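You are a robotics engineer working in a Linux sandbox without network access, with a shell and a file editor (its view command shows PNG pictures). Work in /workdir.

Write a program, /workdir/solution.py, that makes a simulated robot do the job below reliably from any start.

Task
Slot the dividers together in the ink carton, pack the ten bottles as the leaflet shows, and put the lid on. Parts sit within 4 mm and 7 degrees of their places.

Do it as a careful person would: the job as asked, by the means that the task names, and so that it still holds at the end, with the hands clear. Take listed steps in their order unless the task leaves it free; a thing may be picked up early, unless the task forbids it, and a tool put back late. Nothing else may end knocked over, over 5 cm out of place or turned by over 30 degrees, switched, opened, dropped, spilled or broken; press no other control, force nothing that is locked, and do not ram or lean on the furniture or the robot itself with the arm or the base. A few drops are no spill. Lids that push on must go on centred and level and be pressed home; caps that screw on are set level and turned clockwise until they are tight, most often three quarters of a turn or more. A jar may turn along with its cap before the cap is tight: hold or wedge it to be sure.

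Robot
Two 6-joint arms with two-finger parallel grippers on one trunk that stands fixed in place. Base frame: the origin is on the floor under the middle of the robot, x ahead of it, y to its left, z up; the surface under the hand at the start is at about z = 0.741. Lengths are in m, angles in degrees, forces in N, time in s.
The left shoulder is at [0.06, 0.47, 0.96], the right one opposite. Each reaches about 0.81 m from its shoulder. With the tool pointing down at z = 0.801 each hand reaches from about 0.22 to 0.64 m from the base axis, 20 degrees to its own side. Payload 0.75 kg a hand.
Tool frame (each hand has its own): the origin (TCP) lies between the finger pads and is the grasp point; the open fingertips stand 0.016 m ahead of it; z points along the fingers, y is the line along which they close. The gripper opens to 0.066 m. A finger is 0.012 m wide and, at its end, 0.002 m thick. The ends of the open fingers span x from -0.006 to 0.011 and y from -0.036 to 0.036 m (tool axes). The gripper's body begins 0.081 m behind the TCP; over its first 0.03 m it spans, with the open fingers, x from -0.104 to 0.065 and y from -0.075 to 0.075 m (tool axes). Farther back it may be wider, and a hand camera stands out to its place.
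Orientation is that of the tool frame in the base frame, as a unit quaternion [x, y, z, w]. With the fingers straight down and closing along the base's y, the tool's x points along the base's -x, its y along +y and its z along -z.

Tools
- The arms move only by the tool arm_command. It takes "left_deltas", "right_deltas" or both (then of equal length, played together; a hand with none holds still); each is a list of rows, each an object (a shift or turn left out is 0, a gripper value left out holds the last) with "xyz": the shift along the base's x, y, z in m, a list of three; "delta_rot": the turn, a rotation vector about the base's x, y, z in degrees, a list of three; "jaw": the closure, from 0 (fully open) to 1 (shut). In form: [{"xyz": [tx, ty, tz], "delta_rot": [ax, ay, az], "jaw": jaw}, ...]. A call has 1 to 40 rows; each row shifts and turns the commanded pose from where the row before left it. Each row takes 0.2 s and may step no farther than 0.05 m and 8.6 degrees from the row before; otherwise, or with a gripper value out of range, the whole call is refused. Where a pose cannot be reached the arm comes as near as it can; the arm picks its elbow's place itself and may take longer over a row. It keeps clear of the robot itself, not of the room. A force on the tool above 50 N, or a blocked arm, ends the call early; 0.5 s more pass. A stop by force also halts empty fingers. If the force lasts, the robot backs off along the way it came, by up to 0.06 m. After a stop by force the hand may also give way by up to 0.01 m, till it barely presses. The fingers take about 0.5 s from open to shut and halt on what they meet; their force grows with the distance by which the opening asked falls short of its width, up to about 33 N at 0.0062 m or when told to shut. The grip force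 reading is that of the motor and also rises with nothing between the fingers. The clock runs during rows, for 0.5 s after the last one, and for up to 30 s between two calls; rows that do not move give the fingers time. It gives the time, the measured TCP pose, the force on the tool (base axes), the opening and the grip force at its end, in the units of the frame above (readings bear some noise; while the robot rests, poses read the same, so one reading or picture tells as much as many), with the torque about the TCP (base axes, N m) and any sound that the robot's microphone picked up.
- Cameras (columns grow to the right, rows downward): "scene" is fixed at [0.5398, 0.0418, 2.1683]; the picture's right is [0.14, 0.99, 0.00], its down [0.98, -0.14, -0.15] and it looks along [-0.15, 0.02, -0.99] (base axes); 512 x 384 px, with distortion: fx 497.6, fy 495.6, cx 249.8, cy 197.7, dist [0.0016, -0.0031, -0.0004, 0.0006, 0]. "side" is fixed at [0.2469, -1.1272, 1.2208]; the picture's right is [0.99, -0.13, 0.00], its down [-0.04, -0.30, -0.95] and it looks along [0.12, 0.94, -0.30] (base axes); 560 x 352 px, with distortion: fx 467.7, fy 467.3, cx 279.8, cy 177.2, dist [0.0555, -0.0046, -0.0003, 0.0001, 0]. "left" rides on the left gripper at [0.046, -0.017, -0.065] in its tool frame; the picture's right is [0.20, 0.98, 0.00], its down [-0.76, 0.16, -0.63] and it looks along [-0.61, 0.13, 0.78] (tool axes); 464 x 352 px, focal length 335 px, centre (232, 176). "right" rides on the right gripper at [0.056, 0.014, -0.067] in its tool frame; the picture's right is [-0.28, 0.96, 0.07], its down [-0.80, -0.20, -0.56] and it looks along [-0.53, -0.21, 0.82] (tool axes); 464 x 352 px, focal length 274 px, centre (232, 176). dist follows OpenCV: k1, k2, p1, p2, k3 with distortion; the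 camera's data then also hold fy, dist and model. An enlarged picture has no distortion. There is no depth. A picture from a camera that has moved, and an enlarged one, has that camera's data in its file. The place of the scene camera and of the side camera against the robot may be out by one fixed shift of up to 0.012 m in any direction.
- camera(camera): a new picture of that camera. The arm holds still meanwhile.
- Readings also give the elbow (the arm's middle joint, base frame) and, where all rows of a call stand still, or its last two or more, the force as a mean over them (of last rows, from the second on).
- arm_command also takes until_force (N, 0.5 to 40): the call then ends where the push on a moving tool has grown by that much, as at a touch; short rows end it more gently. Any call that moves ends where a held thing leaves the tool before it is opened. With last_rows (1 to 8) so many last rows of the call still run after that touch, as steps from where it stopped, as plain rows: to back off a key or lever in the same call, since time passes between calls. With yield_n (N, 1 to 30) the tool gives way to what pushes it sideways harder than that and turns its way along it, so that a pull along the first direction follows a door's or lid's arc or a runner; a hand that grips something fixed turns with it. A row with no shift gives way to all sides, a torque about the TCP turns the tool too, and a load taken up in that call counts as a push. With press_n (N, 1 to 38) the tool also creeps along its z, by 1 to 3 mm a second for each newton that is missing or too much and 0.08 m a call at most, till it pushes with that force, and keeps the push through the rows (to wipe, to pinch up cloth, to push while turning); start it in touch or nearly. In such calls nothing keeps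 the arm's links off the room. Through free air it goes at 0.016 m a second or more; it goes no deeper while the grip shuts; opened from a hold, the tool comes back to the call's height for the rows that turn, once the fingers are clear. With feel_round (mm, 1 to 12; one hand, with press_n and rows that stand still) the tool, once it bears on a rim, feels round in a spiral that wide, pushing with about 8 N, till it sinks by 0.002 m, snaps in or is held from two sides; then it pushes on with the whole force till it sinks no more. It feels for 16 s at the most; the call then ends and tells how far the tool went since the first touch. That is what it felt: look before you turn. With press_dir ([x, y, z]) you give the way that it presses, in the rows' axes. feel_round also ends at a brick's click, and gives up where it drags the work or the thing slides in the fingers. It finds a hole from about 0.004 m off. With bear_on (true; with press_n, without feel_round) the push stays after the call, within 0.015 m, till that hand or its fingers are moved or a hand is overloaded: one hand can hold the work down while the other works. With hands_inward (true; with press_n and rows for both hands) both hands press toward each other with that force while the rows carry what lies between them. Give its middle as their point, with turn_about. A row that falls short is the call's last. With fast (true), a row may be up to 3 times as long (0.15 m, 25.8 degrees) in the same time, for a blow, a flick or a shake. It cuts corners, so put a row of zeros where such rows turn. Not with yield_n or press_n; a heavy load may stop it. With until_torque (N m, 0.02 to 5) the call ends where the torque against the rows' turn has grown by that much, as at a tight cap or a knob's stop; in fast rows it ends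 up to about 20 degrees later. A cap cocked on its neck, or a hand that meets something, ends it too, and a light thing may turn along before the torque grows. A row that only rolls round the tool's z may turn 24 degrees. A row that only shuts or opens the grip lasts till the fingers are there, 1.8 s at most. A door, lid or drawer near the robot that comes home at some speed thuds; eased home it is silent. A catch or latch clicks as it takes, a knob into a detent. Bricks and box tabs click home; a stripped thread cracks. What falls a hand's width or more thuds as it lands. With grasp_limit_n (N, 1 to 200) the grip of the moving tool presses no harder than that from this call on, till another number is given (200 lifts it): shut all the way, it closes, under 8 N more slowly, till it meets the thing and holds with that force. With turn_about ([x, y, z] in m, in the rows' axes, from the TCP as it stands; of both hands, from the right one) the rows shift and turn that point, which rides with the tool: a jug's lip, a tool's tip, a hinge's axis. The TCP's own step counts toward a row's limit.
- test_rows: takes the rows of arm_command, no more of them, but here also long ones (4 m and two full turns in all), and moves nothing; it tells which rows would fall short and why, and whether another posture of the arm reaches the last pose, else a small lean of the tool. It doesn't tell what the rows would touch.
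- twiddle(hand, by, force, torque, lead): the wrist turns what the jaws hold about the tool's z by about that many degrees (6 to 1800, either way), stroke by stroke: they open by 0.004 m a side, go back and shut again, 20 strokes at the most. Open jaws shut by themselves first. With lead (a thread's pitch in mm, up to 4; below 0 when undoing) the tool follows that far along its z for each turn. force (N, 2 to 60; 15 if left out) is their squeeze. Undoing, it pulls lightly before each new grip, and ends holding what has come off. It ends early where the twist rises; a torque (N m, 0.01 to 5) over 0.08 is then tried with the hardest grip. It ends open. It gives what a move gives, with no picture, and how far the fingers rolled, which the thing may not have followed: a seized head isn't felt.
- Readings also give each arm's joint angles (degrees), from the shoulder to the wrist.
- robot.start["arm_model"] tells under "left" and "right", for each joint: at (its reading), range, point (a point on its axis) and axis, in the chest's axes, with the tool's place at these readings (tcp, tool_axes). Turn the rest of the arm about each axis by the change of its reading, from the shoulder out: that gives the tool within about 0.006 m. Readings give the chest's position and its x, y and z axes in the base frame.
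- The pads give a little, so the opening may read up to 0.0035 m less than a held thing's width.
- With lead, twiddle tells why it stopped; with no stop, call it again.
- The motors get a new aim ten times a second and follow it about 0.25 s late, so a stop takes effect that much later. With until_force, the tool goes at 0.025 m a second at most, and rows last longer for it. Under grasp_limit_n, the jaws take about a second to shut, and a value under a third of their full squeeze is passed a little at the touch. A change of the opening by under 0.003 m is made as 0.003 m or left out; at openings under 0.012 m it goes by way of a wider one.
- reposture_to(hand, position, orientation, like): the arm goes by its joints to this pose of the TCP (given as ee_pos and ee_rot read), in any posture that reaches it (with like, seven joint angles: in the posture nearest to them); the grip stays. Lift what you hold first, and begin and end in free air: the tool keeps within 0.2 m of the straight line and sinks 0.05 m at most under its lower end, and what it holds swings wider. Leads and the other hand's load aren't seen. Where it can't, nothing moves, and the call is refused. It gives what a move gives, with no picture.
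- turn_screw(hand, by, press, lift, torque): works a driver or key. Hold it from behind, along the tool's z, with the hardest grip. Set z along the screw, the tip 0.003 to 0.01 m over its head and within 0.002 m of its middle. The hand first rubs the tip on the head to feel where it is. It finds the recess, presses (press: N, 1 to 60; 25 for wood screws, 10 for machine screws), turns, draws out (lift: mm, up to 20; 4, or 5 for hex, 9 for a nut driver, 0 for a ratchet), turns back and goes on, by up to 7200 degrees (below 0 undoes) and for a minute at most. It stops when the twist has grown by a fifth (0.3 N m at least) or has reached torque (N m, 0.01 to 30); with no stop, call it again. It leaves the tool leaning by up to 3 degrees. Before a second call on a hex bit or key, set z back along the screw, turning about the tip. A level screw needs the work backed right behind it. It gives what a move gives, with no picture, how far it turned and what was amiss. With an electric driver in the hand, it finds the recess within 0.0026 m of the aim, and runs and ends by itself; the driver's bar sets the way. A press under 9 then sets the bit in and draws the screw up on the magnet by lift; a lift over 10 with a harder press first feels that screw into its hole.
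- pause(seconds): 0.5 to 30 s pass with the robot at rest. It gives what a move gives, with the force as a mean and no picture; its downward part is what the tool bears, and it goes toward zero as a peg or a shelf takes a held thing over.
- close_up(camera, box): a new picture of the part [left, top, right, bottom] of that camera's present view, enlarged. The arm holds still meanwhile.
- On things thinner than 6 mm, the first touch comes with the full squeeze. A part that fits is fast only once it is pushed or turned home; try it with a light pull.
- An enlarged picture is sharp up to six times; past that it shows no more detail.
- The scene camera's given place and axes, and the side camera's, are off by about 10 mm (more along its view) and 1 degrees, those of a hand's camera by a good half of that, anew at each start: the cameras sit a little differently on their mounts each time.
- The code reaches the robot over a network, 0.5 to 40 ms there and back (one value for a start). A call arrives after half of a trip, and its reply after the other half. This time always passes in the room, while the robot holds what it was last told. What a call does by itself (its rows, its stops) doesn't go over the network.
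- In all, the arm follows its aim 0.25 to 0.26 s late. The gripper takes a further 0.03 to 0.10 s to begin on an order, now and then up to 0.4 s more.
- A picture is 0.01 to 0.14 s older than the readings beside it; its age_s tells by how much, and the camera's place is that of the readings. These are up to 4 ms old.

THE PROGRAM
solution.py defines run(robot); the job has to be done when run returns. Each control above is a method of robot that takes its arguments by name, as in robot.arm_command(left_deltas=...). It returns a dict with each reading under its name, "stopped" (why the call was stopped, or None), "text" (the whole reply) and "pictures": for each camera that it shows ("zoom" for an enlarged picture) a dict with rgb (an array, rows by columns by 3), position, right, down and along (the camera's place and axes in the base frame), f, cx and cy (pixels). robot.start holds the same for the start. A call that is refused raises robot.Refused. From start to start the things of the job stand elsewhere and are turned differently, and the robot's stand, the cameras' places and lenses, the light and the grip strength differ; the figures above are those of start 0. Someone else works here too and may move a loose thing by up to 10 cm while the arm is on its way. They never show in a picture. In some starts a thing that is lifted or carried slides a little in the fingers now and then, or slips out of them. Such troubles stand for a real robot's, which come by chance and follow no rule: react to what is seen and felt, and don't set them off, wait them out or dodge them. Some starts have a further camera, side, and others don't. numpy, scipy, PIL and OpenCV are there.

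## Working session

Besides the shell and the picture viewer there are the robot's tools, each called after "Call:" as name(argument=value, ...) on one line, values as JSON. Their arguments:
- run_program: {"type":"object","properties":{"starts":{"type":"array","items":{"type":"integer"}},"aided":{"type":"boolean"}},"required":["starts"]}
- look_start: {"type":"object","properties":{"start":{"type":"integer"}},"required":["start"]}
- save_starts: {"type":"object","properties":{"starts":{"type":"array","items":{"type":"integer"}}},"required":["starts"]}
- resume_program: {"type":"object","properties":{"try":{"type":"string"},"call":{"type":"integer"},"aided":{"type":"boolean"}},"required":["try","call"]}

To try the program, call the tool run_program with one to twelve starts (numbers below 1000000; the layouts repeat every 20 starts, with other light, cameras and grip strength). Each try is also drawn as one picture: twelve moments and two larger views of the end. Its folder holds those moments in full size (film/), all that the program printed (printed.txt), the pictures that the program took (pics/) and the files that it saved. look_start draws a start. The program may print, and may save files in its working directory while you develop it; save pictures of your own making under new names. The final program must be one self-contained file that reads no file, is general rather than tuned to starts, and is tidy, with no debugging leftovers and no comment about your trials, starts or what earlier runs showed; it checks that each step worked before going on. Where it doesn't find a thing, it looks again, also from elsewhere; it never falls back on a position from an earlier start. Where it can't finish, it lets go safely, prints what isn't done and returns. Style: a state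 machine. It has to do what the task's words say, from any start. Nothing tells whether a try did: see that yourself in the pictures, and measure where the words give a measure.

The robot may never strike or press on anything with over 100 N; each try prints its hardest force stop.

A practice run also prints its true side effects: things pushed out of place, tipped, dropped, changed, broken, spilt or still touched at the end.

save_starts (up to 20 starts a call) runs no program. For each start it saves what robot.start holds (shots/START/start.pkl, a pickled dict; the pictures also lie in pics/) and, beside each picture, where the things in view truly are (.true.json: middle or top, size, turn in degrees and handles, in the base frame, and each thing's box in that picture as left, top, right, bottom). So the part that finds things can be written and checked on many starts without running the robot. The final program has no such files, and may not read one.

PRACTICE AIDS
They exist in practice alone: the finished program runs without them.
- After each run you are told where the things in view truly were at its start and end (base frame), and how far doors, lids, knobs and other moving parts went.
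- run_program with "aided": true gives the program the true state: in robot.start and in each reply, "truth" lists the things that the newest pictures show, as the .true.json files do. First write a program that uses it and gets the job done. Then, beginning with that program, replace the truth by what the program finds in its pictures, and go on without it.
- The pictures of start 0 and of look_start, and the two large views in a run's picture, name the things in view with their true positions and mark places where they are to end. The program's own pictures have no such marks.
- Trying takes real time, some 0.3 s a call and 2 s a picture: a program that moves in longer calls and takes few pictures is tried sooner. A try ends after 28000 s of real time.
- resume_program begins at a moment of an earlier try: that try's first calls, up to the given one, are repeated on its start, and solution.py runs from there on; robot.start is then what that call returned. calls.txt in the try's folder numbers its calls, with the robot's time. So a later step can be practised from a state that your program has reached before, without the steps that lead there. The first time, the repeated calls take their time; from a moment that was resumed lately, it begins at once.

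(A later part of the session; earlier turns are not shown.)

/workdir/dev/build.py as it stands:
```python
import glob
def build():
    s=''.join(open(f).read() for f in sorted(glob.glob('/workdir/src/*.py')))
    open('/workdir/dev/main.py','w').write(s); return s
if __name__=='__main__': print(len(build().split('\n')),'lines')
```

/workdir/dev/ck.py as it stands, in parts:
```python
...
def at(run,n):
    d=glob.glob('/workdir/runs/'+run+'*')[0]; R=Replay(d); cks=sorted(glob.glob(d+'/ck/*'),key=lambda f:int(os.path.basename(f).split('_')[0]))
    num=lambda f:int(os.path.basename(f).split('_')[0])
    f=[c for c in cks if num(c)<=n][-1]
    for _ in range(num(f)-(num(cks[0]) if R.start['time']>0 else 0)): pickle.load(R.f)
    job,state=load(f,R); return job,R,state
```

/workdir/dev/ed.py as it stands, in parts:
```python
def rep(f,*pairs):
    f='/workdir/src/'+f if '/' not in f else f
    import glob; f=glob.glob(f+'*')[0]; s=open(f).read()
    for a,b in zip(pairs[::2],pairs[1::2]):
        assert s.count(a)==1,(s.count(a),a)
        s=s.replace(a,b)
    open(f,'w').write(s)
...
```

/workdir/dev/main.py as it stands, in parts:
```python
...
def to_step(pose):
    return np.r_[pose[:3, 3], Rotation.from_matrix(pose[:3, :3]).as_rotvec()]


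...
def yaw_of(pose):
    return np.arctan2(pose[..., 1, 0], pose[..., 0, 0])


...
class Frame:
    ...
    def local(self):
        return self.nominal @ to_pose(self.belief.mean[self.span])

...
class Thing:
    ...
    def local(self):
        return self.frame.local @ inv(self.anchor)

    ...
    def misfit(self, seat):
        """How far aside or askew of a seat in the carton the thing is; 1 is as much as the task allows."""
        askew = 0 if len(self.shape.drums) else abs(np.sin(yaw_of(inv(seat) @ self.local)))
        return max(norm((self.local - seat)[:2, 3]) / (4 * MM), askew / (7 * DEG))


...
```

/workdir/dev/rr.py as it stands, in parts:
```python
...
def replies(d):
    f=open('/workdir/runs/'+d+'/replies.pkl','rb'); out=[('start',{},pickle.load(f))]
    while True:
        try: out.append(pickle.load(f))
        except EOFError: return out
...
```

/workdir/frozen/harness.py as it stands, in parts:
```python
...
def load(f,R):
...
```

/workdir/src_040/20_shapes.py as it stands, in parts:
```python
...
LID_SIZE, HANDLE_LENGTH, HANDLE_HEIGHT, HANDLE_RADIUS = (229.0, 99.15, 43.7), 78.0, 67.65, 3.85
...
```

```bash
cd /workdir && cat src/40_world.py; cat dev/ck.py; cat dev/rv.py
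```

```text
# ----------------------------------------------------------------------------------- the world

KNOWN = spread(0.01, 0.01, 0.01, 0.01, 0.01, 0.01)
SPOTTED = spread(5, 5, 0.1, 0.02, 0.02, 2.5)
ANYWHERE = spread(200, 200, 0.1, 0.02, 0.02, 30)
IN_RACK = spread(10, 0.5, 0.3, 0.5, 0.2, 0.4)
NUDGED = spread(1.5, 1.5, 0, 0, 0, 0.8)
SHOVED = spread(7, 7, 0, 0, 0, 4)
JOGGED = spread(0.6, 0.5, 0.1, 1, 0.1, 0.7)
JOGGED_UPRIGHT = spread(0.6, 0.7, 0.1, 0.02, 0.05, 0.7)


class Thing:
    """A thing of the job. Its frame rides with the table, the rack, the carton or a hand.

    The anchor is where that frame lies in the thing: at its foot, under its side or in the grip.
    """

    def __init__(self, world, name, shape, frame=None):
        self.world, self.name, self.shape = world, name, shape
        self.frame = frame or Frame(world.belief, world.table, IDENTITY, KNOWN)
        self.own_scale = 1.0 if shape in (LEAFLET, OPEN_FINGERS) else None
        self.anchor, self.found, self.seat = IDENTITY, False, None

    def put(self, parent, local, sigma, anchor=IDENTITY):
        self.frame.put(parent, local @ anchor, sigma)
        self.anchor = anchor

    @property
    def local(self):
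        return self.frame.local @ inv(self.anchor)

    @property
    def pose(self):
        return self.frame.pose @ inv(self.anchor)

    @property
    def is_lying(self):
        return tilt_of(self.pose) > 60 * DEG

    @property
    def scale(self):
        return self.own_scale or self.world.scale

    def misfit(self, seat):
        """How far aside or askew of a seat in the carton the thing is; 1 is as much as the task allows."""
        askew = 0 if len(self.shape.drums) else abs(np.sin(yaw_of(inv(seat) @ self.local)))
        return max(norm((self.local - seat)[:2, 3]) / (4 * MM), askew / (7 * DEG))


class World:
    """Finds the things in pictures and keeps their estimate up to date."""

    def __init__(self):
        self.belief = Belief()
        self.size_span = self.belief.add([0.03])
        self.table = Frame(self.belief, None, shift(z=0.741), spread(0, 0, 8, 0, 0, 0))
        self.table_edge = self.last_loss = None
        self.leaflet, self.carton = Thing(self, "leaflet", LEAFLET), Thing(self, "carton", CARTON)
        self.lid, self.rack = Thing(self, "lid", LID), Thing(self, "rack", RACK)
        self.long_divider = Thing(self, "long divider", LONG_DIVIDER)
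        self.short_dividers = [Thing(self, "short divider", SHORT_DIVIDER) for _ in SLOTS]
        self.dividers = [self.long_divider] + self.short_dividers
        self.bottles = [Thing(self, "bottle", None) for _ in range(10)]
        self.things = [self.carton, self.lid, self.rack] + self.dividers + self.bottles + [self.leaflet]

    @property
    def scale(self):
        return 0.985 + self.belief.mean[self.size_span][0]

    def sized(self, x=0.0, y=0.0, z=0.0):
        """A shift that is given in the shapes' millimetres."""
        return shift(*(np.multiply(value, MM * self.scale) for value in (x, y, z)))

    @property
    def bottle_side(self):
        """The anchor of a bottle that lies on the table."""
        return self.sized(BODY_RADIUS, 0, np.mean(LABEL_HEIGHTS)) @ turn("y", -np.pi / 2)

    def solids(self, *apart_from):
        return [(thing.shape, thing.pose @ stretch(thing.scale))
                for thing in self.things if thing.found and thing not in apart_from]

    def distance(self, points, solids, far=0.1):
        """How far points are from the nearest of the solids, up to a limit."""
        nearest = np.full(points.shape[:-1], far)
        for shape, pose in solids:
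            near = np.hypot(points[..., 0] - pose[0, 3], points[..., 1] - pose[1, 3]) < shape.extent + far
            if near.any():
                nearest[near] = np.minimum(nearest[near], distance_to(shape, carry(inv(pose), points[near])))
        return nearest

    def riders(self, frame):
        return [thing for thing in self.things if thing.found and thing.frame.parent is frame]

    def bottles_of(self, ink):
        return [bottle for bottle in self.bottles if bottle.found and bottle.shape is BOTTLES[ink]]

    def holder(self, frame):
        """The carton or the rack, if this is its frame."""
        return next((holder for holder in (self.carton, self.rack) if frame is holder.frame), None)

    # Following things that have been found.

    def relation(self, picture, thing):
        """The Jacobian of a thing's own step against the camera, and of its scale."""
        jacobian = np.zeros((7, len(self.belief.mean)))
        jacobian[:6] = own_steps(thing.pose, thing.frame.linearise()[1] - picture.frame.linearise()[1])
        jacobian[6, self.size_span] = thing.own_scale is None
        return jacobian

    def doubt(self, picture, thing):
        """The covariance that goes with that relation."""
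        jacobian = self.relation(picture, thing)
        return jacobian @ self.belief.cov @ jacobian.T

    def match(self, picture, thing, restarts=0):
        """The best Match of a thing. While it is a mediocre one, the fit is restarted from elsewhere."""
        cov, others = self.doubt(picture, thing), self.solids(thing)
        best = match_outline(picture, thing.shape, thing.pose, thing.scale, cov, others)
        for step in 0.7 * RANDOM.standard_normal((restarts, 7)) @ root_of(cov).T:
            if best and best.quality < thing.shape.least_match + 0.2:
                match = match_outline(picture, thing.shape, thing.pose @ to_pose(step), thing.scale, cov, others)
                if match and match.quality > best.quality + 0.04:
                    best = match
        return best

    def absorb(self, picture, thing, match):
        seen = inv(picture.frame.pose) @ match.pose

        def model():
            miss = to_step(inv(picture.frame.pose @ seen) @ thing.pose)
            return np.r_[miss, thing.scale - match.scale], self.relation(picture, thing)

        self.belief.absorb(model, match.info, match.pull)

    def measure(self, picture, thing, *doubts, restarts=2):
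        """The quality of a thing's match where it is thought to be: 0 if it is not there, None if out of sight.

        The doubts, smallest first, are how far it may have moved since it was last seen. A larger
        one is taken only where it explains the picture clearly better.
        """
        cov, best, bar = self.belief.cov, None, thing.shape.least_match
        for doubt in doubts or [KNOWN]:
            self.belief.cov = cov.copy()
            thing.frame.loosen(doubt)
            match = self.match(picture, thing, restarts)
            if match and match.quality >= bar:
                best, bar = (match, self.belief.cov), match.quality + 0.08
            bar = max(bar, SURE_MATCH)
            if match is None or bar > 0.88:
                break
        self.belief.cov = best[1] if best else cov
        if best:
            self.absorb(picture, thing, best[0])
        return best[0].quality if best else None if match is None else 0

    def measure_with_contents(self, picture, holder):
        """Measures a thing on the table and what stands in it; gives the outcome for each."""
        seen = {holder: self.measure(picture, holder, NUDGED, SHOVED)}
        for thing in self.riders(holder.frame):
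            is_upright = holder is self.carton and thing in self.bottles + [self.long_divider]
            doubt = JOGGED_UPRIGHT if is_upright else JOGGED
            seen[thing] = self.measure(picture, thing, *([doubt] if seen[holder] == 0 else [doubt, 4 * doubt]))
        return seen

    def measure_afresh(self, picture, thing, parent, places, margin, sigma, anchor=IDENTITY):
        """Puts a thing near that one of the places on a parent frame which the picture bears out best.

        A later place must do better by the margin. If none fits, the thing is left at the first.
        Gives what measure gives.
        """
        best, bar = None, thing.shape.least_match
        for place in places:
            thing.put(parent, place, sigma, anchor)
            match = self.match(picture, thing)
            if match and match.quality >= bar:
                best, bar = (match, place), match.quality + margin
            if bar > 0.95:
                break
        thing.put(parent, best[1] if best else places[0], sigma, anchor)
        if best:
            self.absorb(picture, thing, best[0])
        return best[0].quality if best else None if match is None else 0

    def slide_along(self, picture, divider):
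        """Finds how far along its slot a divider stands; its long edges would fit anywhere."""
        places = divider.local @ shift(np.array([0, -7, 7, -14, 14, -21, 21]) * MM)
        return self.measure_afresh(picture, divider, self.rack.frame, places, 0.02, np.minimum(IN_RACK, 5 * JOGGED))

    def learn_camera(self, picture):
        """Corrects a hand's camera by the things near it, provided that they agree on where it is."""
        def distance(thing):
            return norm((thing.pose - picture.frame.pose)[:3, 3]) - thing.shape.extent

        picture.classify(self.table.pose[2, 3])
        near = sorted((thing for thing in self.things if thing.found and len(thing.shape.edges)
                       and distance(thing) < 0.4), key=distance)
        belief = self.belief
        outcomes = [(SURE_MATCH, belief.mean, belief.cov)]
        for attempt in range(8):
            belief.mean, belief.cov = outcomes[0][1].copy(), outcomes[0][2].copy()
            self.align(picture)
            qualities = [self.measure(picture, thing) for thing in near]
            agreement = np.mean([SURE_MATCH] + [quality for quality in qualities if quality is not None])
            outcomes.append((agreement, belief.mean, belief.cov))
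            if agreement > 0.74 - 0.02 * attempt:
                break
            RANDOM.shuffle(near)
        agreement, belief.mean, belief.cov = max(outcomes, key=lambda outcome: outcome[0])
        return agreement > SURE_MATCH

    def align(self, picture):
        """Brings a camera that may be several degrees off into line, by the things' colours."""
        camera, twists = picture.frame.linearise()
        jacobian = own_steps(camera, twists)
        root, solids = root_of(jacobian @ self.belief.cov @ jacobian.T), self.solids()

        def score(guesses, _):
            undo = camera @ inv(to_pose(guesses @ root.T)) @ inv(camera)
            return sum(picture.resemblance(shape, undo @ pose) * (1 if len(shape.drums) else 3)
                       for shape, pose in solids) - 0.02 * np.sum(guesses ** 2, axis=1)

        best = camera @ to_pose(root @ anneal(score, 6, 2500, 200, 12))

        def model():
            pose, twists = picture.frame.linearise()
            return to_step(inv(best) @ pose), own_steps(pose, twists)

        moves = [own_steps(shift(x, y, 0.3), np.eye(6))[:2] for x, y, _ in 0.08 * radials(3)]
        self.belief.absorb(model, sum(move.T @ move for move in moves) / (6 * MM) ** 2, np.zeros(6))

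    # Finding things.

    def is_plausible(self, guess):
        return guess.resemblance >= GOOD_RESEMBLANCE and self.inside_table(guess.pose[:2, 3]) > -0.08

    def is_taken(self, pose, *apart_from):
        """Whether something that has been found already stands at this place."""
        return any(distance_to(shape, (inv(other) @ raised(pose, 2 * MM))[:3, 3]) < 8 * MM
                   for shape, other in self.solids(*apart_from))

    def try_out(self, picture, thing, pose, parent, sigma, anchor=IDENTITY):
        """The Match of a thing whose anchor is supposed to be near this pose, if its edges bear that out."""
        thing.put(parent, inv(parent.pose) @ pose @ inv(anchor), sigma, anchor)
        match = self.match(picture, thing)
        return match if match and match.quality >= (HALF_HIDDEN_MATCH if thing is self.rack else SURE_MATCH) else None

    def lose(self, thing):
        """Forgets a thing, so that it is looked for anew. What is packed stays with the carton."""
        thing.found, thing.seat, self.last_loss = False, None, thing.pose[:2, 3]
        thing.put(self.table, on_ground(thing.pose), KNOWN)
        if thing is self.rack:
            for divider in self.riders(thing.frame):
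                self.lose(divider)

    def stand(self, picture, thing, match, anchor=IDENTITY):
        """Enters a thing that has been found on the table."""
        thing.put(self.table, on_ground(match.pose @ anchor) @ inv(anchor), ANYWHERE, anchor)
        self.absorb(picture, thing, match)
        thing.found = True

    def search(self, picture):
        """Looks through a picture for all things that have not been found."""
        picture.classify(self.table.pose[2, 3])
        if self.table_edge is None:
            self.trace_table(picture)
        if not self.leaflet.found:
            self.search_leaflet(picture)
        for thing in (self.lid, self.carton, self.rack):
            if not thing.found:
                self.search_block(picture, thing)
        self.search_bottles(picture)
        missing = [divider for divider in self.dividers if not divider.found]
        if self.rack.found and missing:
            for divider in missing:
                self.search_rack(picture, divider)
            if len(missing) > 1 and not self.riders(self.rack.frame):
                self.lose(self.rack)

    def search_leaflet(self, picture):
        guesses = [guess for scale in (0.88, 0.96, 1.04) for guess in
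                   likely_poses(picture, LEAFLET, self.table.pose, scale, np.arange(-35, 36, 7) * DEG, 2, 0.05)]
        best = max(guesses, key=lambda guess: guess.resemblance, default=None)
        if best and best.resemblance > 0.55:
            self.leaflet.own_scale, info = float(best.scale), np.diag([1e5, 1e5, 0, 0, 0, 1e4, 0])
            self.stand(picture, self.leaflet, Match(best.pose, best.scale, info, np.zeros(7), best.resemblance))

    def search_block(self, picture, thing):
        yaws, riders, tried = yaw_of(thing.pose) + np.arange(-85, 90, 10) * DEG, self.riders(thing.frame), []
        for guess in likely_poses(picture, thing.shape, self.table.pose, self.scale, yaws, 12):
            if self.is_plausible(guess) and not self.is_taken(guess.pose, *riders):
                for thing.shape in (FULL_RACK, RACK) if thing is self.rack else (thing.shape,):
                    match = self.try_out(picture, thing, guess.pose, self.table, SPOTTED)
                    if match:
                        tried.append((guess.resemblance + 2 * match.quality, match))
        if tried:
            self.stand(picture, thing, max(tried, key=lambda entry: entry[0])[1])
        else:
            thing.put(self.table, shift(-1) @ turn("z", yaws.mean()), KNOWN)

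    def bottle_guesses(self, picture, ink):
        """Guesses at where a bottle stands or lies, each with the bottle's anchor."""
        table, yaws = self.table.pose, np.arange(0, 360, 15) * DEG
        for guess in likely_poses(picture, BOTTLES[ink], table, self.scale, yaws[:1], 14):
            yield guess, IDENTITY
        for guess in likely_poses(picture, FALLEN_BOTTLES[ink], table, self.scale, yaws, 40):
            for pose in guess.pose @ HALF_TURNS:
                yield guess._replace(pose=pose), self.bottle_side

    def search_bottles(self, picture):
        def missing(ink):
            return next((bottle for bottle in self.bottles
                         if not bottle.found and bottle.name in ("bottle", f"{ink} bottle")), None)

        tried, sigma = [], SPOTTED * [1, 1, 1, 1, 1, 3]
        for ink in filter(missing, INKS):
            missing(ink).shape = BOTTLES[ink]
            for guess, anchor in self.bottle_guesses(picture, ink):
                if self.is_plausible(guess) and not self.is_taken(guess.pose):
                    match = self.try_out(picture, missing(ink), guess.pose, self.table, sigma, anchor)
                    if match:
                        tried.append((guess.resemblance + 2 * match.quality, ink, anchor, picture.frame.pose, match))
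        for _, ink, anchor, camera, match in sorted(tried, key=lambda entry: -entry[0]):
            bottle, match = missing(ink), match._replace(pose=picture.frame.pose @ inv(camera) @ match.pose)
            if bottle and not self.is_taken(match.pose @ anchor):
                bottle.name, bottle.shape = f"{ink} bottle", BOTTLES[ink]
                self.stand(picture, bottle, match, anchor)

    def search_rack(self, picture, divider):
        slots = [slot for slot in self.rack.pose @ self.sized(0, RACK_SLOTS, RACK_FLOOR)
                 if all(abs((inv(slot) @ other.pose)[1, 3]) > 0.01 for other in self.riders(self.rack.frame))]
        tried = [(self.try_out(picture, divider, pose, self.rack.frame, IN_RACK), pose)
                 for slot in slots for pose in slot @ turn("x", np.array([0, -5, 5]) * DEG)]
        tried = [entry for entry in tried if entry[0]]
        if tried:
            match, pose = max(tried, key=lambda entry: entry[0].quality - tilt_of(entry[1]))
            divider.put(self.rack.frame, inv(self.rack.pose) @ pose, IN_RACK)
            self.absorb(picture, divider, match)
            self.slide_along(picture, divider)
            divider.found = True

    def trace_table(self, picture):
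        """Notes how far the table's top reaches."""
        x, y = np.meshgrid(np.arange(0.1, 0.8, 0.004), np.arange(-0.7, 0.7, 0.004))
        spots = carry(inv(picture.frame.pose) @ self.table.pose, np.stack([x, y, 0 * x], axis=-1))
        bare = np.uint8(picture.rating("table", spots) > 0.6)
        labels = cv2.connectedComponents(cv2.morphologyEx(bare, cv2.MORPH_OPEN, np.ones((7, 7))))[1]
        largest = labels == 1 + np.bincount(labels.ravel(), minlength=2)[1:].argmax()
        if largest.any():
            self.table_edge = cv2.convexHull(np.column_stack([x[largest], y[largest]]).astype(np.float32))[:, 0]

    def inside_table(self, points):
        """How far inside the table's edge the points lie."""
        inward = unit(np.roll(self.table_edge, -1, axis=0) - self.table_edge)[:, ::-1] * [-1, 1]
        return np.min(points[..., :2] @ inward.T - np.sum(inward * self.table_edge, axis=1), axis=-1)

    def read_leaflet(self, picture):
        """The inks of the leaflet's three bottle steps in their order, or None if not legible."""
        def sample(*patch):
            points = carry(inv(picture.frame.pose) @ self.leaflet.pose,
                           on_leaflet(*patch, 20) * MM * self.leaflet.scale)
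            pixels = picture.project(points)
            return tone_of(picture.lookup(picture.rgb, pixels)), picture.lookup(picture.clear, pixels) > 0

        paper, clear = sample(-210, 210, 10, 280)
        if not self.leaflet.found or clear.sum() < 40:
            return None
        paper, shown = np.percentile(paper[clear], 70, axis=0), []
        for patch in ((122, 157, 232, 264), (-172, -148, 136, 170), (-51, -12, 129, 166)):
            tone, clear = sample(*patch)
            red, green, blue = (tone - paper).T
            inks = (red - green > 0.5, blue - red > 0.4, (green < -0.9) & (np.abs(red - blue) < 0.25))
            shown.append(np.mean(np.array(inks) & clear, axis=1))
        ranked = sorted((-np.array(shown)[range(3), order].sum(), order)
                        for order in itertools.permutations(range(3)))
        return [INKS[k] for k in ranked[0][1]] if ranked[1][0] - ranked[0][0] > 0.15 else None
import build; build.build()
from harness import *
def at(run,n):
    d=glob.glob('/workdir/runs/'+run+'*')[0]; R=Replay(d); cks=sorted(glob.glob(d+'/ck/*'),key=lambda f:int(os.path.basename(f).split('_')[0]))
    num=lambda f:int(os.path.basename(f).split('_')[0])
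    f=[c for c in cks if num(c)<=n][-1]
    for _ in range(num(f)-(num(cks[0]) if R.start['time']>0 else 0)): pickle.load(R.f)
    job,state=load(f,R); return job,R,state
from ck import *
E=[];T=[];Y=[]
for d in sorted(sum([glob.glob('/workdir/runs/'+a+'*') for a in sys.argv[1:]],[])):
    ns=re.findall(r'(\d+) t\d+ REVIEW',open(d+'/log.txt').read())
    if not ns: continue
    n=int(ns[-1]); job,R,st=at(d.split('/')[-1],n); w=job.world
    f=open(d+'/replies.pkl','rb'); pickle.load(f)
    for _ in range(n): tr=pickle.load(f)[2].get('truth')
    c=[u for u in tr if 'carton' in u['name']][0]; C=w.carton.pose[:2,:2]
    B=np.array([(np.subtract(u['centre'],c['centre'])[:2])@C for u in tr if 'bottle' in u['name']])
    e=np.array([b.local[:2,3] for b in w.bottles]); s=np.array([b.seat[:2,3] for b in w.bottles])
    t=np.array([B[norm(B-x,axis=1).argmin()] for x in e]); ok=norm(t-e,axis=1)<.01; e,s,t=e[ok],s[ok],t[ok]
    a=np.sum(e[:,0]*t[:,1]-e[:,1]*t[:,0])/np.sum(e*e); t=t@turn('z',a)[:2,:2]
    E.append((e-s)*1e3);T.append((t-s)*1e3)
    print(d[-3:],ok.sum(),'est',np.sort(norm(E[-1],axis=1))[::-1][:3],'true',np.sort(norm(T[-1],axis=1))[::-1][:3],'bias',(t-e).mean(0)*1e3,'scale %.3f'%(np.sum(t*e)/np.sum(e*e)),'yaw',np.array([to_step(inv(x.seat)@x.local)[5]/DEG for x in w.short_dividers]+np.array(90))%180-90)
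E=np.vstack(E);T=np.vstack(T); np.set_printoptions(precision=2); print('rms true',T.std(0),'est',E.std(0),'diff',(T-E).std(0))
```

```bash
cd /workdir/dev && export OMP_NUM_THREADS=1 && cat > sd.py <<'E'
from ck import *
np.set_printoptions(precision=1,suppress=True,linewidth=200)
for d in sorted(sum([glob.glob('/workdir/runs/'+a+'*') for a in sys.argv[1:]],[])):
    ns=re.findall(r'(\d+) t\d+ (?:REVIEW|FINISH)',open(d+'/log.txt').read())
    for n in (ns[:1]+ns[1:2]+ns[-1:]):
        job,R,st=at(d.split('/')[-1],int(n)); w=job.world
        print(d[-3:],n,' | '.join(str(to_step(inv(x.seat)@x.local)[[0,1,3,5]]*[1e3,1e3,1/DEG,1/DEG]) for x in w.short_dividers if x.seat is not None))
E
python3 sd.py 045; grep -h -E "REVIEW|Setback" /workdir/runs/045_start82[45]*/log.txt /workdir/runs/045_start831*/log.txt
```

```text
816 620 [0.3 1.2 0.5 1.0] | [ 0.7  0.6 -0.2  0.0] | [-0.3  2.6  2.9  0.8] | [-0.9  0.1 -0.1  0.3]
816 650 [0.3 1.2 0.5 1.0] | [ 0.7  0.6 -0.2  0.0] | [-0.3  2.6  2.9  0.8] | [-0.9  0.1 -0.1  0.4]
816 650 [0.3 1.2 0.5 1.0] | [ 0.7  0.6 -0.2  0.0] | [-0.3  2.6  2.9  0.8] | [-0.9  0.1 -0.1  0.4]
818 612 [ -0.0  -0.8  -0.2 179.9] | [   0.1   -1.5    0.2 -179.8] | [ -0.2  -2.1  -0.1 179.4] | [  0.0  -0.4  -0.1 179.9]
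818 655 [   0.2   -0.7   -0.1 -179.9] | [   0.2   -1.5    0.0 -179.7] | [ -2.3  -2.2  -0.7 179.5] | [   0.3   -0.5   -0.1 -179.9]
818 655 [   0.2   -0.7   -0.1 -179.9] | [   0.2   -1.5    0.0 -179.7] | [ -2.3  -2.2  -0.7 179.5] | [   0.3   -0.5   -0.1 -179.9]
822 592 [0.3 0.5 0.3 0.3] | [-0.6  0.2  1.1  0.1] | [ 0.5  0.1 -0.2  0.4] | [0.1 0.6 1.0 0.2]
822 626 [0.3 0.5 0.3 0.3] | [-0.6  0.2  1.1  0.1] | [ 0.5  0.1 -0.2  0.4] | [0.1 0.6 1.0 0.2]
822 626 [0.3 0.5 0.3 0.3] | [-0.6  0.2  1.1  0.1] | [ 0.5  0.1 -0.2  0.4] | [0.1 0.6 1.0 0.2]
823 548 [ 0.2  1.1  0.4 -0.0] | [-0.4  2.7  2.4 -0.1] | [ 0.2  0.9 -0.3 -3.1] | [ 0.1  1.6  1.6 -0.2]
823 577 [ 0.2  1.1  0.4 -0.0] | [-0.4  2.7  2.5 -0.1] | [ 0.2  0.9 -0.3 -3.1] | [ 0.1  1.6  1.6 -0.2]
823 577 [ 0.2  1.1  0.4 -0.0] | [-0.4  2.7  2.5 -0.1] | [ 0.2  0.9 -0.3 -3.1] | [ 0.1  1.6  1.6 -0.2]
824 599 [   0.3    1.0    0.1 -178.7] | [  -0.1   -2.6    0.5 -178.1] | [   0.5    0.7   -0.2 -179.4] | [ -0.6  -3.7   0.1 179.5]
824 634 [   0.5    4.4    0.3 -178.5] | [   0.1   -2.6    0.6 -178.1] | [   0.6    0.7   -0.2 -179.4] | [ -0.4  -3.3   0.3 179.7]
824 822 [   0.8    5.0    0.6 -178.4] | [   0.1   -5.5    0.1 -178.0] | [   0.6    0.5   -0.1 -178.0] | [  0.5  -4.8  -0.0 179.4]
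825 660 [0.2 0.4 1.1 0.2] | [-2.3  4.6  5.8 -0.1] | [-0.2  0.0  0.6  0.2] | [-0.3  1.0  2.5 -0.0]
825 691 [0.2 0.4 0.7 0.2] | [-0.8  5.9  7.2 -0.2] | [-0.6  0.2  0.7  0.2] | [-0.3  1.4  2.7 -0.0]
825 842 [0.1 0.7 0.9 0.2] | [-0.9 10.2 11.6 -0.1] | [-1.0  3.4  3.9  0.1] | [-0.8  2.2  3.7 -0.0]
826 617 [ 0.0  0.6  0.4 -0.2] | [ 0.4  2.1  3.0 -0.1] | [0.1 3.1 3.2 0.0] | [0.5 0.7 0.9 0.5]
826 650 [ 0.0  0.6  0.4 -0.2] | [ 0.4  2.1  3.0 -0.1] | [0.1 3.1 3.2 0.0] | [0.5 0.7 0.9 0.5]
826 650 [ 0.0  0.6  0.4 -0.2] | [ 0.4  2.1  3.0 -0.1] | [0.1 3.1 3.2 0.0] | [0.5 0.7 0.9 0.5]
827 596 [   0.4   -0.5    0.4 -179.2] | [  0.3  -1.5   0.0 178.4] | [  -0.0   -3.1    0.3 -178.6] | [   0.6    0.3   -0.1 -180.0]
827 627 [   0.4   -0.5    0.4 -179.2] | [  0.3  -1.5   0.0 178.4] | [  -0.0   -3.2    0.3 -178.6] | [   0.6    0.3   -0.1 -180.0]
827 627 [   0.4   -0.5    0.4 -179.2] | [  0.3  -1.5   0.0 178.4] | [  -0.0   -3.2    0.3 -178.6] | [   0.6    0.3   -0.1 -180.0]
828 591 [ -0.5  -5.4  -0.2 179.1] | [ -0.6  -2.3  -0.0 179.6] | [ -0.8  -2.2   0.2 179.7] | [ -0.3  -0.9  -0.2 179.1]
828 621 [ -0.3  -2.5  -0.5 179.2] | [ -0.5  -0.7  -0.2 179.6] | [  -0.6   -0.9   -0.2 -179.5] | [ -0.2  -1.1  -0.4 179.1]
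828 656 [ -0.3  -2.5  -0.5 179.2] | [ -0.5  -0.7  -0.2 179.6] | [  -0.6   -0.9   -0.2 -179.5] | [ -0.2  -1.1  -0.4 179.1]
829 577 [   0.6   -1.6    0.2 -179.7] | [   0.7   -1.6    0.1 -179.8] | [  0.1  -0.6  -0.0 178.9] | [   0.2   -0.8   -0.1 -179.5]
829 611 [   0.6   -1.6    0.2 -179.7] | [   0.7   -1.6    0.1 -179.8] | [  0.1  -0.6  -0.0 178.9] | [   0.2   -0.8   -0.1 -179.5]
829 611 [   0.6   -1.6    0.2 -179.7] | [   0.7   -1.6    0.1 -179.8] | [  0.1  -0.6  -0.0 178.9] | [   0.2   -0.8   -0.1 -179.5]
830 607 [-0.1 -1.0 -0.4 -1.8] | [0.2 0.2 0.3 0.5] | [0.2 3.1 3.3 0.4] | [-0.2  0.1  0.7  0.6]
830 638 [-0.1 -1.0 -0.5 -1.8] | [0.2 0.2 0.3 0.5] | [0.2 3.1 3.3 0.4] | [-0.2  0.1  0.7  0.6]
830 638 [-0.1 -1.0 -0.5 -1.8] | [0.2 0.2 0.3 0.5] | [0.2 3.1 3.3 0.4] | [-0.2  0.1  0.7  0.6]
831 604 [-0.3 -0.9 -1.0 -0.1] | [-1.0 -0.8 -0.9  0.1] | [-0.7  5.9  6.8  0.1] | [-0.6 -0.6 -0.8 -0.0]
831 639 [-1.1 -0.9 -1.4 -0.1] | [-1.5 -0.6 -0.8  0.1] | [-1.3 10.0 11.0  0.2] | [-0.8 -0.6 -1.2 -0.2]
831 806 [-1.4 -1.3 -1.8 -0.2] | [-1.5 -0.3 -0.4  0.0] | [-1.8  9.6 10.8  0.1] | [-1.2  3.3  2.8 -0.1]
599 t835 REVIEW>choose 
634 t877 REVIEW>choose 
672 t942 REVIEW>choose 
706 t1006 REVIEW>choose 
736 t1046 REVIEW>choose 
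771 t1090 REVIEW>choose 
PRINT 778 Setback: the lid is not in the fingers.
660 t962 REVIEW>choose 
691 t1002 REVIEW>choose 
721 t1040 REVIEW>choose 
752 t1082 REVIEW>choose 
782 t1121 REVIEW>choose 
812 t1159 REVIEW>choose 
604 t877 REVIEW>choose 
639 t922 REVIEW>choose 
670 t966 REVIEW>choose 
707 t1011 REVIEW>choose 
738 t1052 REVIEW>choose 
774 t1096 REVIEW>choose 
```

```bash
cd /workdir/dev && export OMP_NUM_THREADS=1 && grep -n "height" ../src/20_shapes.py | head -20; cat ed.py; python3 - <<'E'
from ed import *
rep('40','''        """How far aside or askew of a seat in the carton the thing is; 1 is as much as the task allows."""
        askew = 0 if len(self.shape.drums) else abs(np.sin(yaw_of(inv(seat) @ self.local)))
        return max(norm((self.local - seat)[:2, 3]) / (4 * MM), askew / (7 * DEG))''','''        """How far aside or askew of a seat in the carton the thing is; 1 is as much as the task allows.

        It is judged by its top, as the other parts hide its foot.
        """
        aside = (self.local - seat)[:2] @ [0, 0, self.shape.height, 1]
        askew = 0 if len(self.shape.drums) else abs(np.sin(yaw_of(inv(seat) @ self.local)))
        return max(norm(aside) / (4 * MM), askew / (7 * DEG))''')
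E
cat > sd.py <<'E'
from ck import *
np.set_printoptions(precision=2,suppress=True,linewidth=200)
for d in sorted(sum([glob.glob('/workdir/runs/'+a+'*') for a in sys.argv[1:]],[])):
    ns=re.findall(r'(\d+) t\d+ (?:REVIEW|FINISH)',open(d+'/log.txt').read())
    for n in ns:
        job,R,st=at(d.split('/')[-1],int(n)); w=job.world
        print(d[-3:],n,np.array([x.misfit(x.seat) for x in w.dividers+[w.lid] if x.seat is not None]), max(x.misfit(x.seat) for x in w.bottles if x.seat is not None).round(2))
E
python3 sd.py 045
```

```text
42:    def height(self):
101:    shape, end, height = block_shape(LID_SIZE, 0.55), HANDLE_LENGTH / 2, HANDLE_HEIGHT
102:    shape.add_bar((8 - end, 0, height), (end - 8, 0, height), HANDLE_RADIUS)
104:                  (end + HANDLE_RADIUS, HANDLE_RADIUS, height + HANDLE_RADIUS))
105:    bar = np.linspace((8 - end, 0, height), (end - 8, 0, height), 7)
151:    for height in LABEL_HEIGHTS:
152:        shape.add_edge(BODY_RADIUS * out + height * UP, around, out - 0.1 * UP, out - 0.1 * UP)
def rep(f,*pairs):
    f='/workdir/src/'+f if '/' not in f else f
    import glob; f=glob.glob(f+'*')[0]; s=open(f).read()
    for a,b in zip(pairs[::2],pairs[1::2]):
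        assert s.count(a)==1,(s.count(a),a)
        s=s.replace(a,b)
    open(f,'w').write(s)
def between(f,a,b,new):
    import glob; f=glob.glob('/workdir/src/'+f+'*')[0]; s=open(f).read()
    i=s.index(a); j=s.index(b,i) if b else len(s)
    open(f,'w').write(s[:i]+new+s[j:])
816 620 [0.11 0.19 0.25 0.19 0.15] 0.5
816 650 [0.10 0.19 0.25 0.19 0.15 0.47] 0.5
818 612 [0.04 0.06 0.03 0.08 0.06] 0.61
818 655 [0.02 0.14 0.17 0.67 0.14 0.57] 0.62
822 592 [0.15 0.05 0.27 0.08 0.10] 0.46
822 626 [0.15 0.05 0.27 0.07 0.10 0.36] 0.46
823 548 [0.11 0.19 0.13 0.44 0.02] 0.39
823 577 [0.11 0.19 0.13 0.44 0.02 0.14] 0.39
824 599 [0.08 0.18 0.27 0.17 0.12] 0.71
824 634 [0.08 0.19 0.27 0.22 0.05] 0.72
824 672 [0.12 0.18 0.27 0.17 0.13] 0.78
824 706 [0.13 0.18 0.26 0.28 0.16] 0.75
824 736 [0.12 0.19 0.26 0.28 0.14] 0.78
824 771 [0.12 0.19 0.25 0.29 0.14] 0.74
824 822 [0.11 0.19 0.25 0.29 0.14 0.09] 0.74
825 660 [0.25 0.17 0.74 0.16 0.37] 0.39
825 691 [0.17 0.07 0.43 0.16 0.34] 0.4
825 721 [0.22 0.08 0.38 0.18 0.40] 0.41
825 752 [0.15 0.03 0.38 0.16 0.38] 0.41
825 782 [0.17 0.03 0.33 0.16 0.38] 0.42
825 812 [0.13 0.04 0.41 0.21 0.40] 0.42
825 842 [0.13 0.04 0.41 0.21 0.40 0.32] 0.42
826 617 [0.11 0.05 0.23 0.06 0.16] 0.4
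826 650 [0.06 0.05 0.23 0.06 0.16 0.37] 0.4
827 596 [0.07 0.23 0.22 0.20 0.16] 0.43
827 627 [0.25 0.23 0.22 0.21 0.16 0.29] 0.43
828 591 [0.24 0.24 0.16 0.16 0.30] 0.75
828 621 [0.27 0.25 0.18 0.20 0.33] 0.78
828 656 [0.24 0.25 0.17 0.19 0.33 0.31] 0.78
829 577 [0.18 0.22 0.26 0.22 0.28] 0.56
829 611 [0.18 0.22 0.26 0.22 0.28 0.11] 0.56
830 607 [0.24 0.25 0.06 0.09 0.16] 0.53
830 638 [0.24 0.25 0.07 0.09 0.16 0.20] 0.53
831 604 [0.22 0.05 0.21 0.24 0.13] 0.82
831 639 [0.29 0.30 0.33 0.35 0.22] 0.87
831 670 [0.29 0.35 0.29 0.37 0.25] 0.89
831 707 [0.26 0.35 0.34 0.44 0.22] 0.89
831 738 [0.28 0.36 0.27 0.41 0.25] 0.9
831 774 [0.27 0.36 0.29 0.42 0.25] 0.91
831 806 [0.27 0.36 0.29 0.42 0.25 0.18] 0.91
```

```bash
cd /workdir/dev && export OMP_NUM_THREADS=1 && ls /workdir/runs/045_start822*/ /workdir/runs/045_start822*/film; cat > lidz.py <<'E'
from ck import *
for d in sorted(sum([glob.glob('/workdir/runs/'+a+'*') for a in sys.argv[1:]],[])):
    f=open(d+'/replies.pkl','rb'); s=pickle.load(f); last={}
    try:
        while True:
            tr=pickle.load(f)[2].get('truth') or []
            for u in tr: last[u['name']]=u
    except EOFError: pass
    c=[u for n,u in last.items() if 'carton' in n and 'lid' not in n][0]; l=[u for n,u in last.items() if 'lid' in n][0]
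    print(d[-3:],c,l) if d.endswith('822') else None
    print(d[-3:],np.subtract(l['centre'],c['centre'])*1e3,c['size'],l['size'],(l['centre'][2]-c['centre'][2])/c['size'][0]*220)
E
python3 lidz.py 045
```

```text
/workdir/runs/045_start822/:
calls.txt
ck
film
film.png
log.txt
ov
pics
printed.txt
replies.pkl
solution.py

/workdir/runs/045_start822/film:
00_0s.png
01_34s.png
02_83s.png
03_116s.png
04_156s.png
05_200s.png
06_299s.png
07_369s.png
08_459s.png
09_567s.png
10_777s.png
11_891s.pngTraceback (most recent call last):
  File "/workdir/dev/lidz.py", line 9, in <module>
    c=[u for n,u in last.items() if 'carton' in n and 'lid' not in n][0]; l=[u for n,u in last.items() if 'lid' in n][0]
                                                                            ~~~~~~~~~~~~~~~~~~~~~~~~~~~~~~~~~~~~~~~~~^^^
IndexError: list index out of range
```

```bash
cd /workdir/dev && export OMP_NUM_THREADS=1 && cat > lidz.py <<'E'
from ck import *
for d in sorted(sum([glob.glob('/workdir/runs/'+a+'*') for a in sys.argv[1:]],[])):
    f=open(d+'/replies.pkl','rb'); s=pickle.load(f); last={}
    try:
        while True:
            tr=pickle.load(f)[2].get('truth') or []
            for u in tr: last[u['name']]=u
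    except EOFError: pass
    print(d[-3:],list(last))
E
python3 lidz.py 045_start822; tail -30 /workdir/runs/045_start822/log.txt | cut -c1-220
```

```text
822 ['ink carton', 'long divider', 'short divider', 'ink bottle']
      mv 605 r [260.4 -135 990.3] off [2.1 1.6 -2.9 -0.4 0 0] lead [0.1 -0.9 0.2 0.2 0.1 0] +++--+ gap 65.7 F [1 -1.3 4.2]
    see 606 carton q0.67 n390 [0.1 0 0 0 0 0.1] sd [0.2 0.2 0.3 0.1 0.1 0.1] 
    see 606 lid q0.91 n420 [0.5 0.2 -0.2 -0.1 0 0.1] sd [0.3 0.2 0.3 0.2 0.1 0.1] 
      mv 607 l [349.5 16.7 909.3] off [-1.2 0.3 -7.1 0.7 0.4 0] lead [0 -3.3 0.1 0.3 -0.1 -0.4] --++-- gap 6.7 F [12.7 -20.9 0.8]
      mv 608 l [351 15.7 900.3] off [0.2 -0.6 0.9 0 0 -0.2] lead [0.2 -3.4 0.5 0.3 -0.4 -0.3] +-++-+ gap 6.7 F [12 -19.4 1.1]
    see 609 lid q0.87 n63 [-0.7 -0.2 0.2 0.1 0.2 0] sd [4.1 0.1 0.2 0.1 0.5 0.2] 
    see 610 lid q0.85 n431 [0.9 0.3 0 -0.1 -0.1 0.1] sd [0.4 0.3 0.3 0.2 0.1 0.1] 
      mv 611 r [221.9 -675.6 1029.1] off [1.9 4.4 -0.9 -0.9 -0.2 0.8] lead [-1.2 -1.4 -1.9 0.3 1.3 -0.5] ----+- gap 65.7 F [0.6 0.3 -7.1]
      mv 612 l [350.6 17.1 886] off [0.1 1 -2.2 -0.2 0.1 0.1] lead [0 -0.5 -0.3 0.5 0.3 -0.6] ++++-- gap 6.7 F [2.4 -4.9 4.2]
      mv 613 l [350.1 17 885.8] off [-0.3 0.5 -0.2 0.1 0.1 0.1] lead [-0.1 -1.8 -0.4 0.5 0.2 -0.5] -0++-- gap 6.7 F [1.3 -2.4 -1.9]
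      mv 614 l [349.6 16.9 885.9] off [-0.7 0.4 0.1 0.1 0.1 0.1] lead [-0.1 -1.8 -0.5 0.5 0.1 -0.2] -0++-+ gap 6.7 F [1.5 -0.8 -0.8]
      mv 615 l [349.8 17.1 885.9] off [-0.3 0.6 0 0.2 0.1 -0.2] lead [-0.1 -1.9 -0.5 0.5 0 -0.4] -0++-+ gap 6.7 F [0.1 -1 -0.7]
      mv 616 l [350.2 16.5 885.8] off [0 -0.1 -0.2 0 0 -0.1] lead [-0.1 -1.9 -0.5 0.4 0 -0.7] -0++-- gap 6.7 F [0.1 -0.6 -1.3]
616 t874 ALIGN>lower est [0 -0.1 19.3 0.3 0 -0.2]
      mv 617 l [351.1 16.2 877.6] off [0.9 -0.3 -2.2 0.5 0.2 0] lead [-0.1 -1.3 0.4 0.3 -0.7 -0.7] -+++-- gap 6.7 F [-2.6 5.6 2.3]
      mv 618 l [351.3 15.1 871.7] off [1.3 -1.3 0.1 0.1 0 0.1] lead [-0.1 -1 0.5 0.3 -0.5 -0.5] -+++-- gap 6.7 F [3.5 -3.4 3.8]
      mv 619 l [351 15.2 867.2] off [1.4 -1.5 0.2 -0.1 -0.2 0.1] lead [-0.1 -0.8 0.1 0.3 0 -0.5] -+++-- gap 6.7 F [7.9 -10.9 10]
619 t878 LOWER>release est [-0.1 1.6 0.7 0.4 0.1 -0.1]
      mv 620 l [352.9 12.1 867] off [2.4 -4 12.5 -1.1 -0.7 -0.1] lead [-0.1 0.2 0.6 0.4 -0.5 -0.7] -+++-- gap 6.7 F [4.3 -5.6 16.5]
      mv 621 l [351 14.6 868.8] off [0.5 -1.6 2.3 -0.3 -0.4 -0.1] lead [0 -3 -1 0.3 0.6 -0.6] ---++- gap 6.7 F [-0.6 0.8 -6.5]
      mv 622 l [351.1 14.6 870.6] off [0.6 -1.6 4.1 -0.5 -0.5 -0.1] lead [0 -2.7 -1.1 0.3 0.7 -0.6] ---++- gap 29.7 F [5 -7.5 -3.7]
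      mv 623 l [350.6 15.5 919.3] off [-0.3 0.4 -1.3 0.2 0.1 0.1] lead [-0.1 -3.1 -1.2 0.3 0.4 -0.4] ---++- gap 29.7 F [-1.2 2.3 -7.1]
      mv 624 l [350.1 16.2 941.2] off [-0.6 0.9 0.6 0.2 0.1 -0.1] lead [-0.1 -3 -1.3 0.3 0.2 -0.3] ---+++ gap 65.7 F [-2.2 1.6 -6.9]
624 t884 RELEASE>verify 
    see 625 lid q0.91 n233 [0.1 -1.6 1.2 0 0 0] sd [0.4 0.2 0.4 0.2 0.4 0.1] 
625 t884 VERIFY>choose est [-0.1 1.4 1.2 0 0 0]
625 t884 CHOOSE>finish 
      mv 626 l [218.7 677.1 1032.5] off [-1.3 -2.9 2.5 0.8 -0.1 -0.5] lead [0.6 -1.2 -0.7 -0.4 0.1 0.1] +-++-+ gap 65.7 F [6.6 7.2 5.1]
626 t891 FINISH>report 
PRINT 626 The carton is packed and its lid is on.
```

View /workdir/runs/045_start822/film.png

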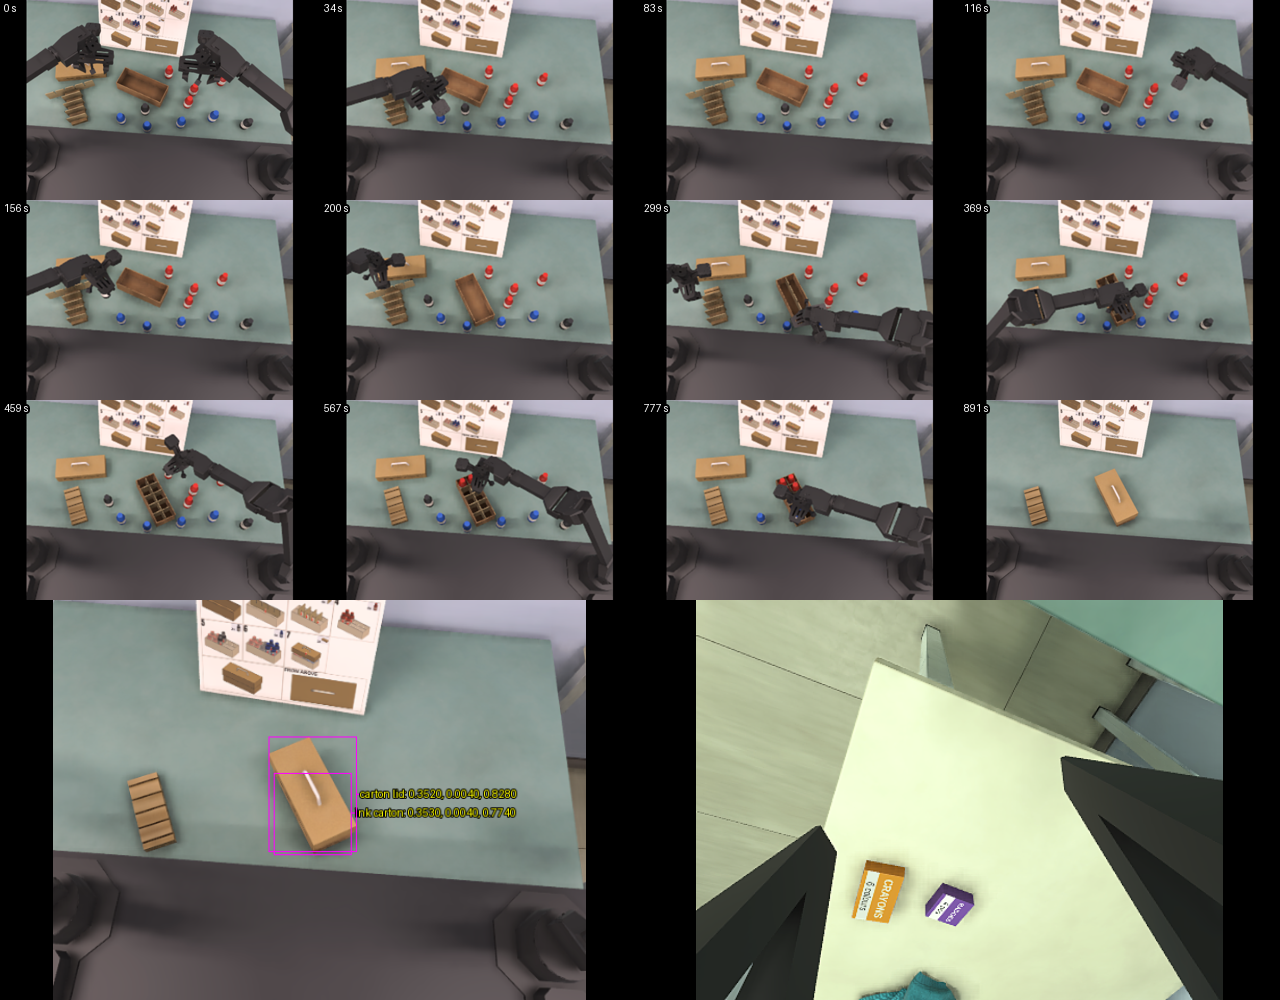

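```bash
cd /workdir/dev && export OMP_NUM_THREADS=1 && sed -n 1,30p ../src/20_shapes.py; python3 - <<'E'
from ck import *
for s in ('822','831','816','825'):
    job,R,st=at('045_start'+s,9999); w=job.world
    print(s,w.scale,w.lid.local[2,3],w.lid.seat[2,3],w.lid.shape.height,(w.lid.seat[2,3]+w.lid.shape.height*w.scale/2-w.carton.shape.height*w.scale/2), (w.lid.seat[2,3]+LID_SIZE[2]*MM*w.scale/2-w.carton.shape.height*w.scale/2))
E
```

```text
# -------------------------------------------------------------------------------------- shapes
# Each has its origin in the middle of its foot and its length along x.

CARTON_SIZE, WALL, FLOOR = (220.0, 90.3, 62.65), 2.85, 3.8
LID_SIZE, HANDLE_LENGTH, HANDLE_HEIGHT, HANDLE_RADIUS = (229.0, 99.15, 43.7), 78.0, 67.65, 3.85
RACK_SIZE, RACK_FLOOR, RACK_SLOTS = (68.3, 172.7, 21.0), 7.7, 35.3 * np.arange(-2, 3)
LONG_LENGTH, SHORT_LENGTH, CARD_THICKNESS, CARD_HEIGHT, CHAMFER = 212.7, 82.9, 2.85, 56.9, 2.95
BODY_RADIUS, BODY_HEIGHT, CAP_RADIUS, CAP_FOOT, BOTTLE_HEIGHT = 18.6, 53.9, 11.15, 65.0, 84.25
LABEL_HEIGHTS = (19.7, 47.0)
CELL_PITCH = 43.35
SLOTS = CELL_PITCH * np.array([-1.5, 1.5, -0.5, 0.5])
LEAFLET_WIDTH, LEAFLET_HEIGHT, LEAFLET_LEAN = 441.0, 319.0, 29 * DEG

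INKS = ("red", "blue", "black")
EAST, NORTH, UP = np.eye(3)


class Shape:
    """What a thing looks like and what room it takes.

    edges: points on its outlines, for exact matching. Each row holds the point, the way the edge
        runs, the normals of the two faces that meet there, whether the first of them is a top face
        that catches the light and, for the outline of a round bar, the bar's radius.
    boxes, drums: solids, for what it hides and what may hit it.
    probes: pairs of points that should both have (or not both have) a colour, for finding it.
    least_match: a match of its edges that is worse than this may be chance.
    """

822 1.016274551536283 0.04916058891226552 0.04796507045560319 0.07150000000000001 0.05246208534615125 0.038335869079796914
831 0.9486766724629714 0.045743852163217434 0.04477861687799689 0.07150000000000001 0.048976511153645555 0.035789905406410236
816 0.9542646973956349 0.04584857966354227 0.045039227004999974 0.07150000000000001 0.04926184829097566 0.035997568997176335
825 0.9990079974689714 0.04804138422805746 0.047152397565187056 0.07150000000000001 0.051573007953987254 0.03768679678916856
```

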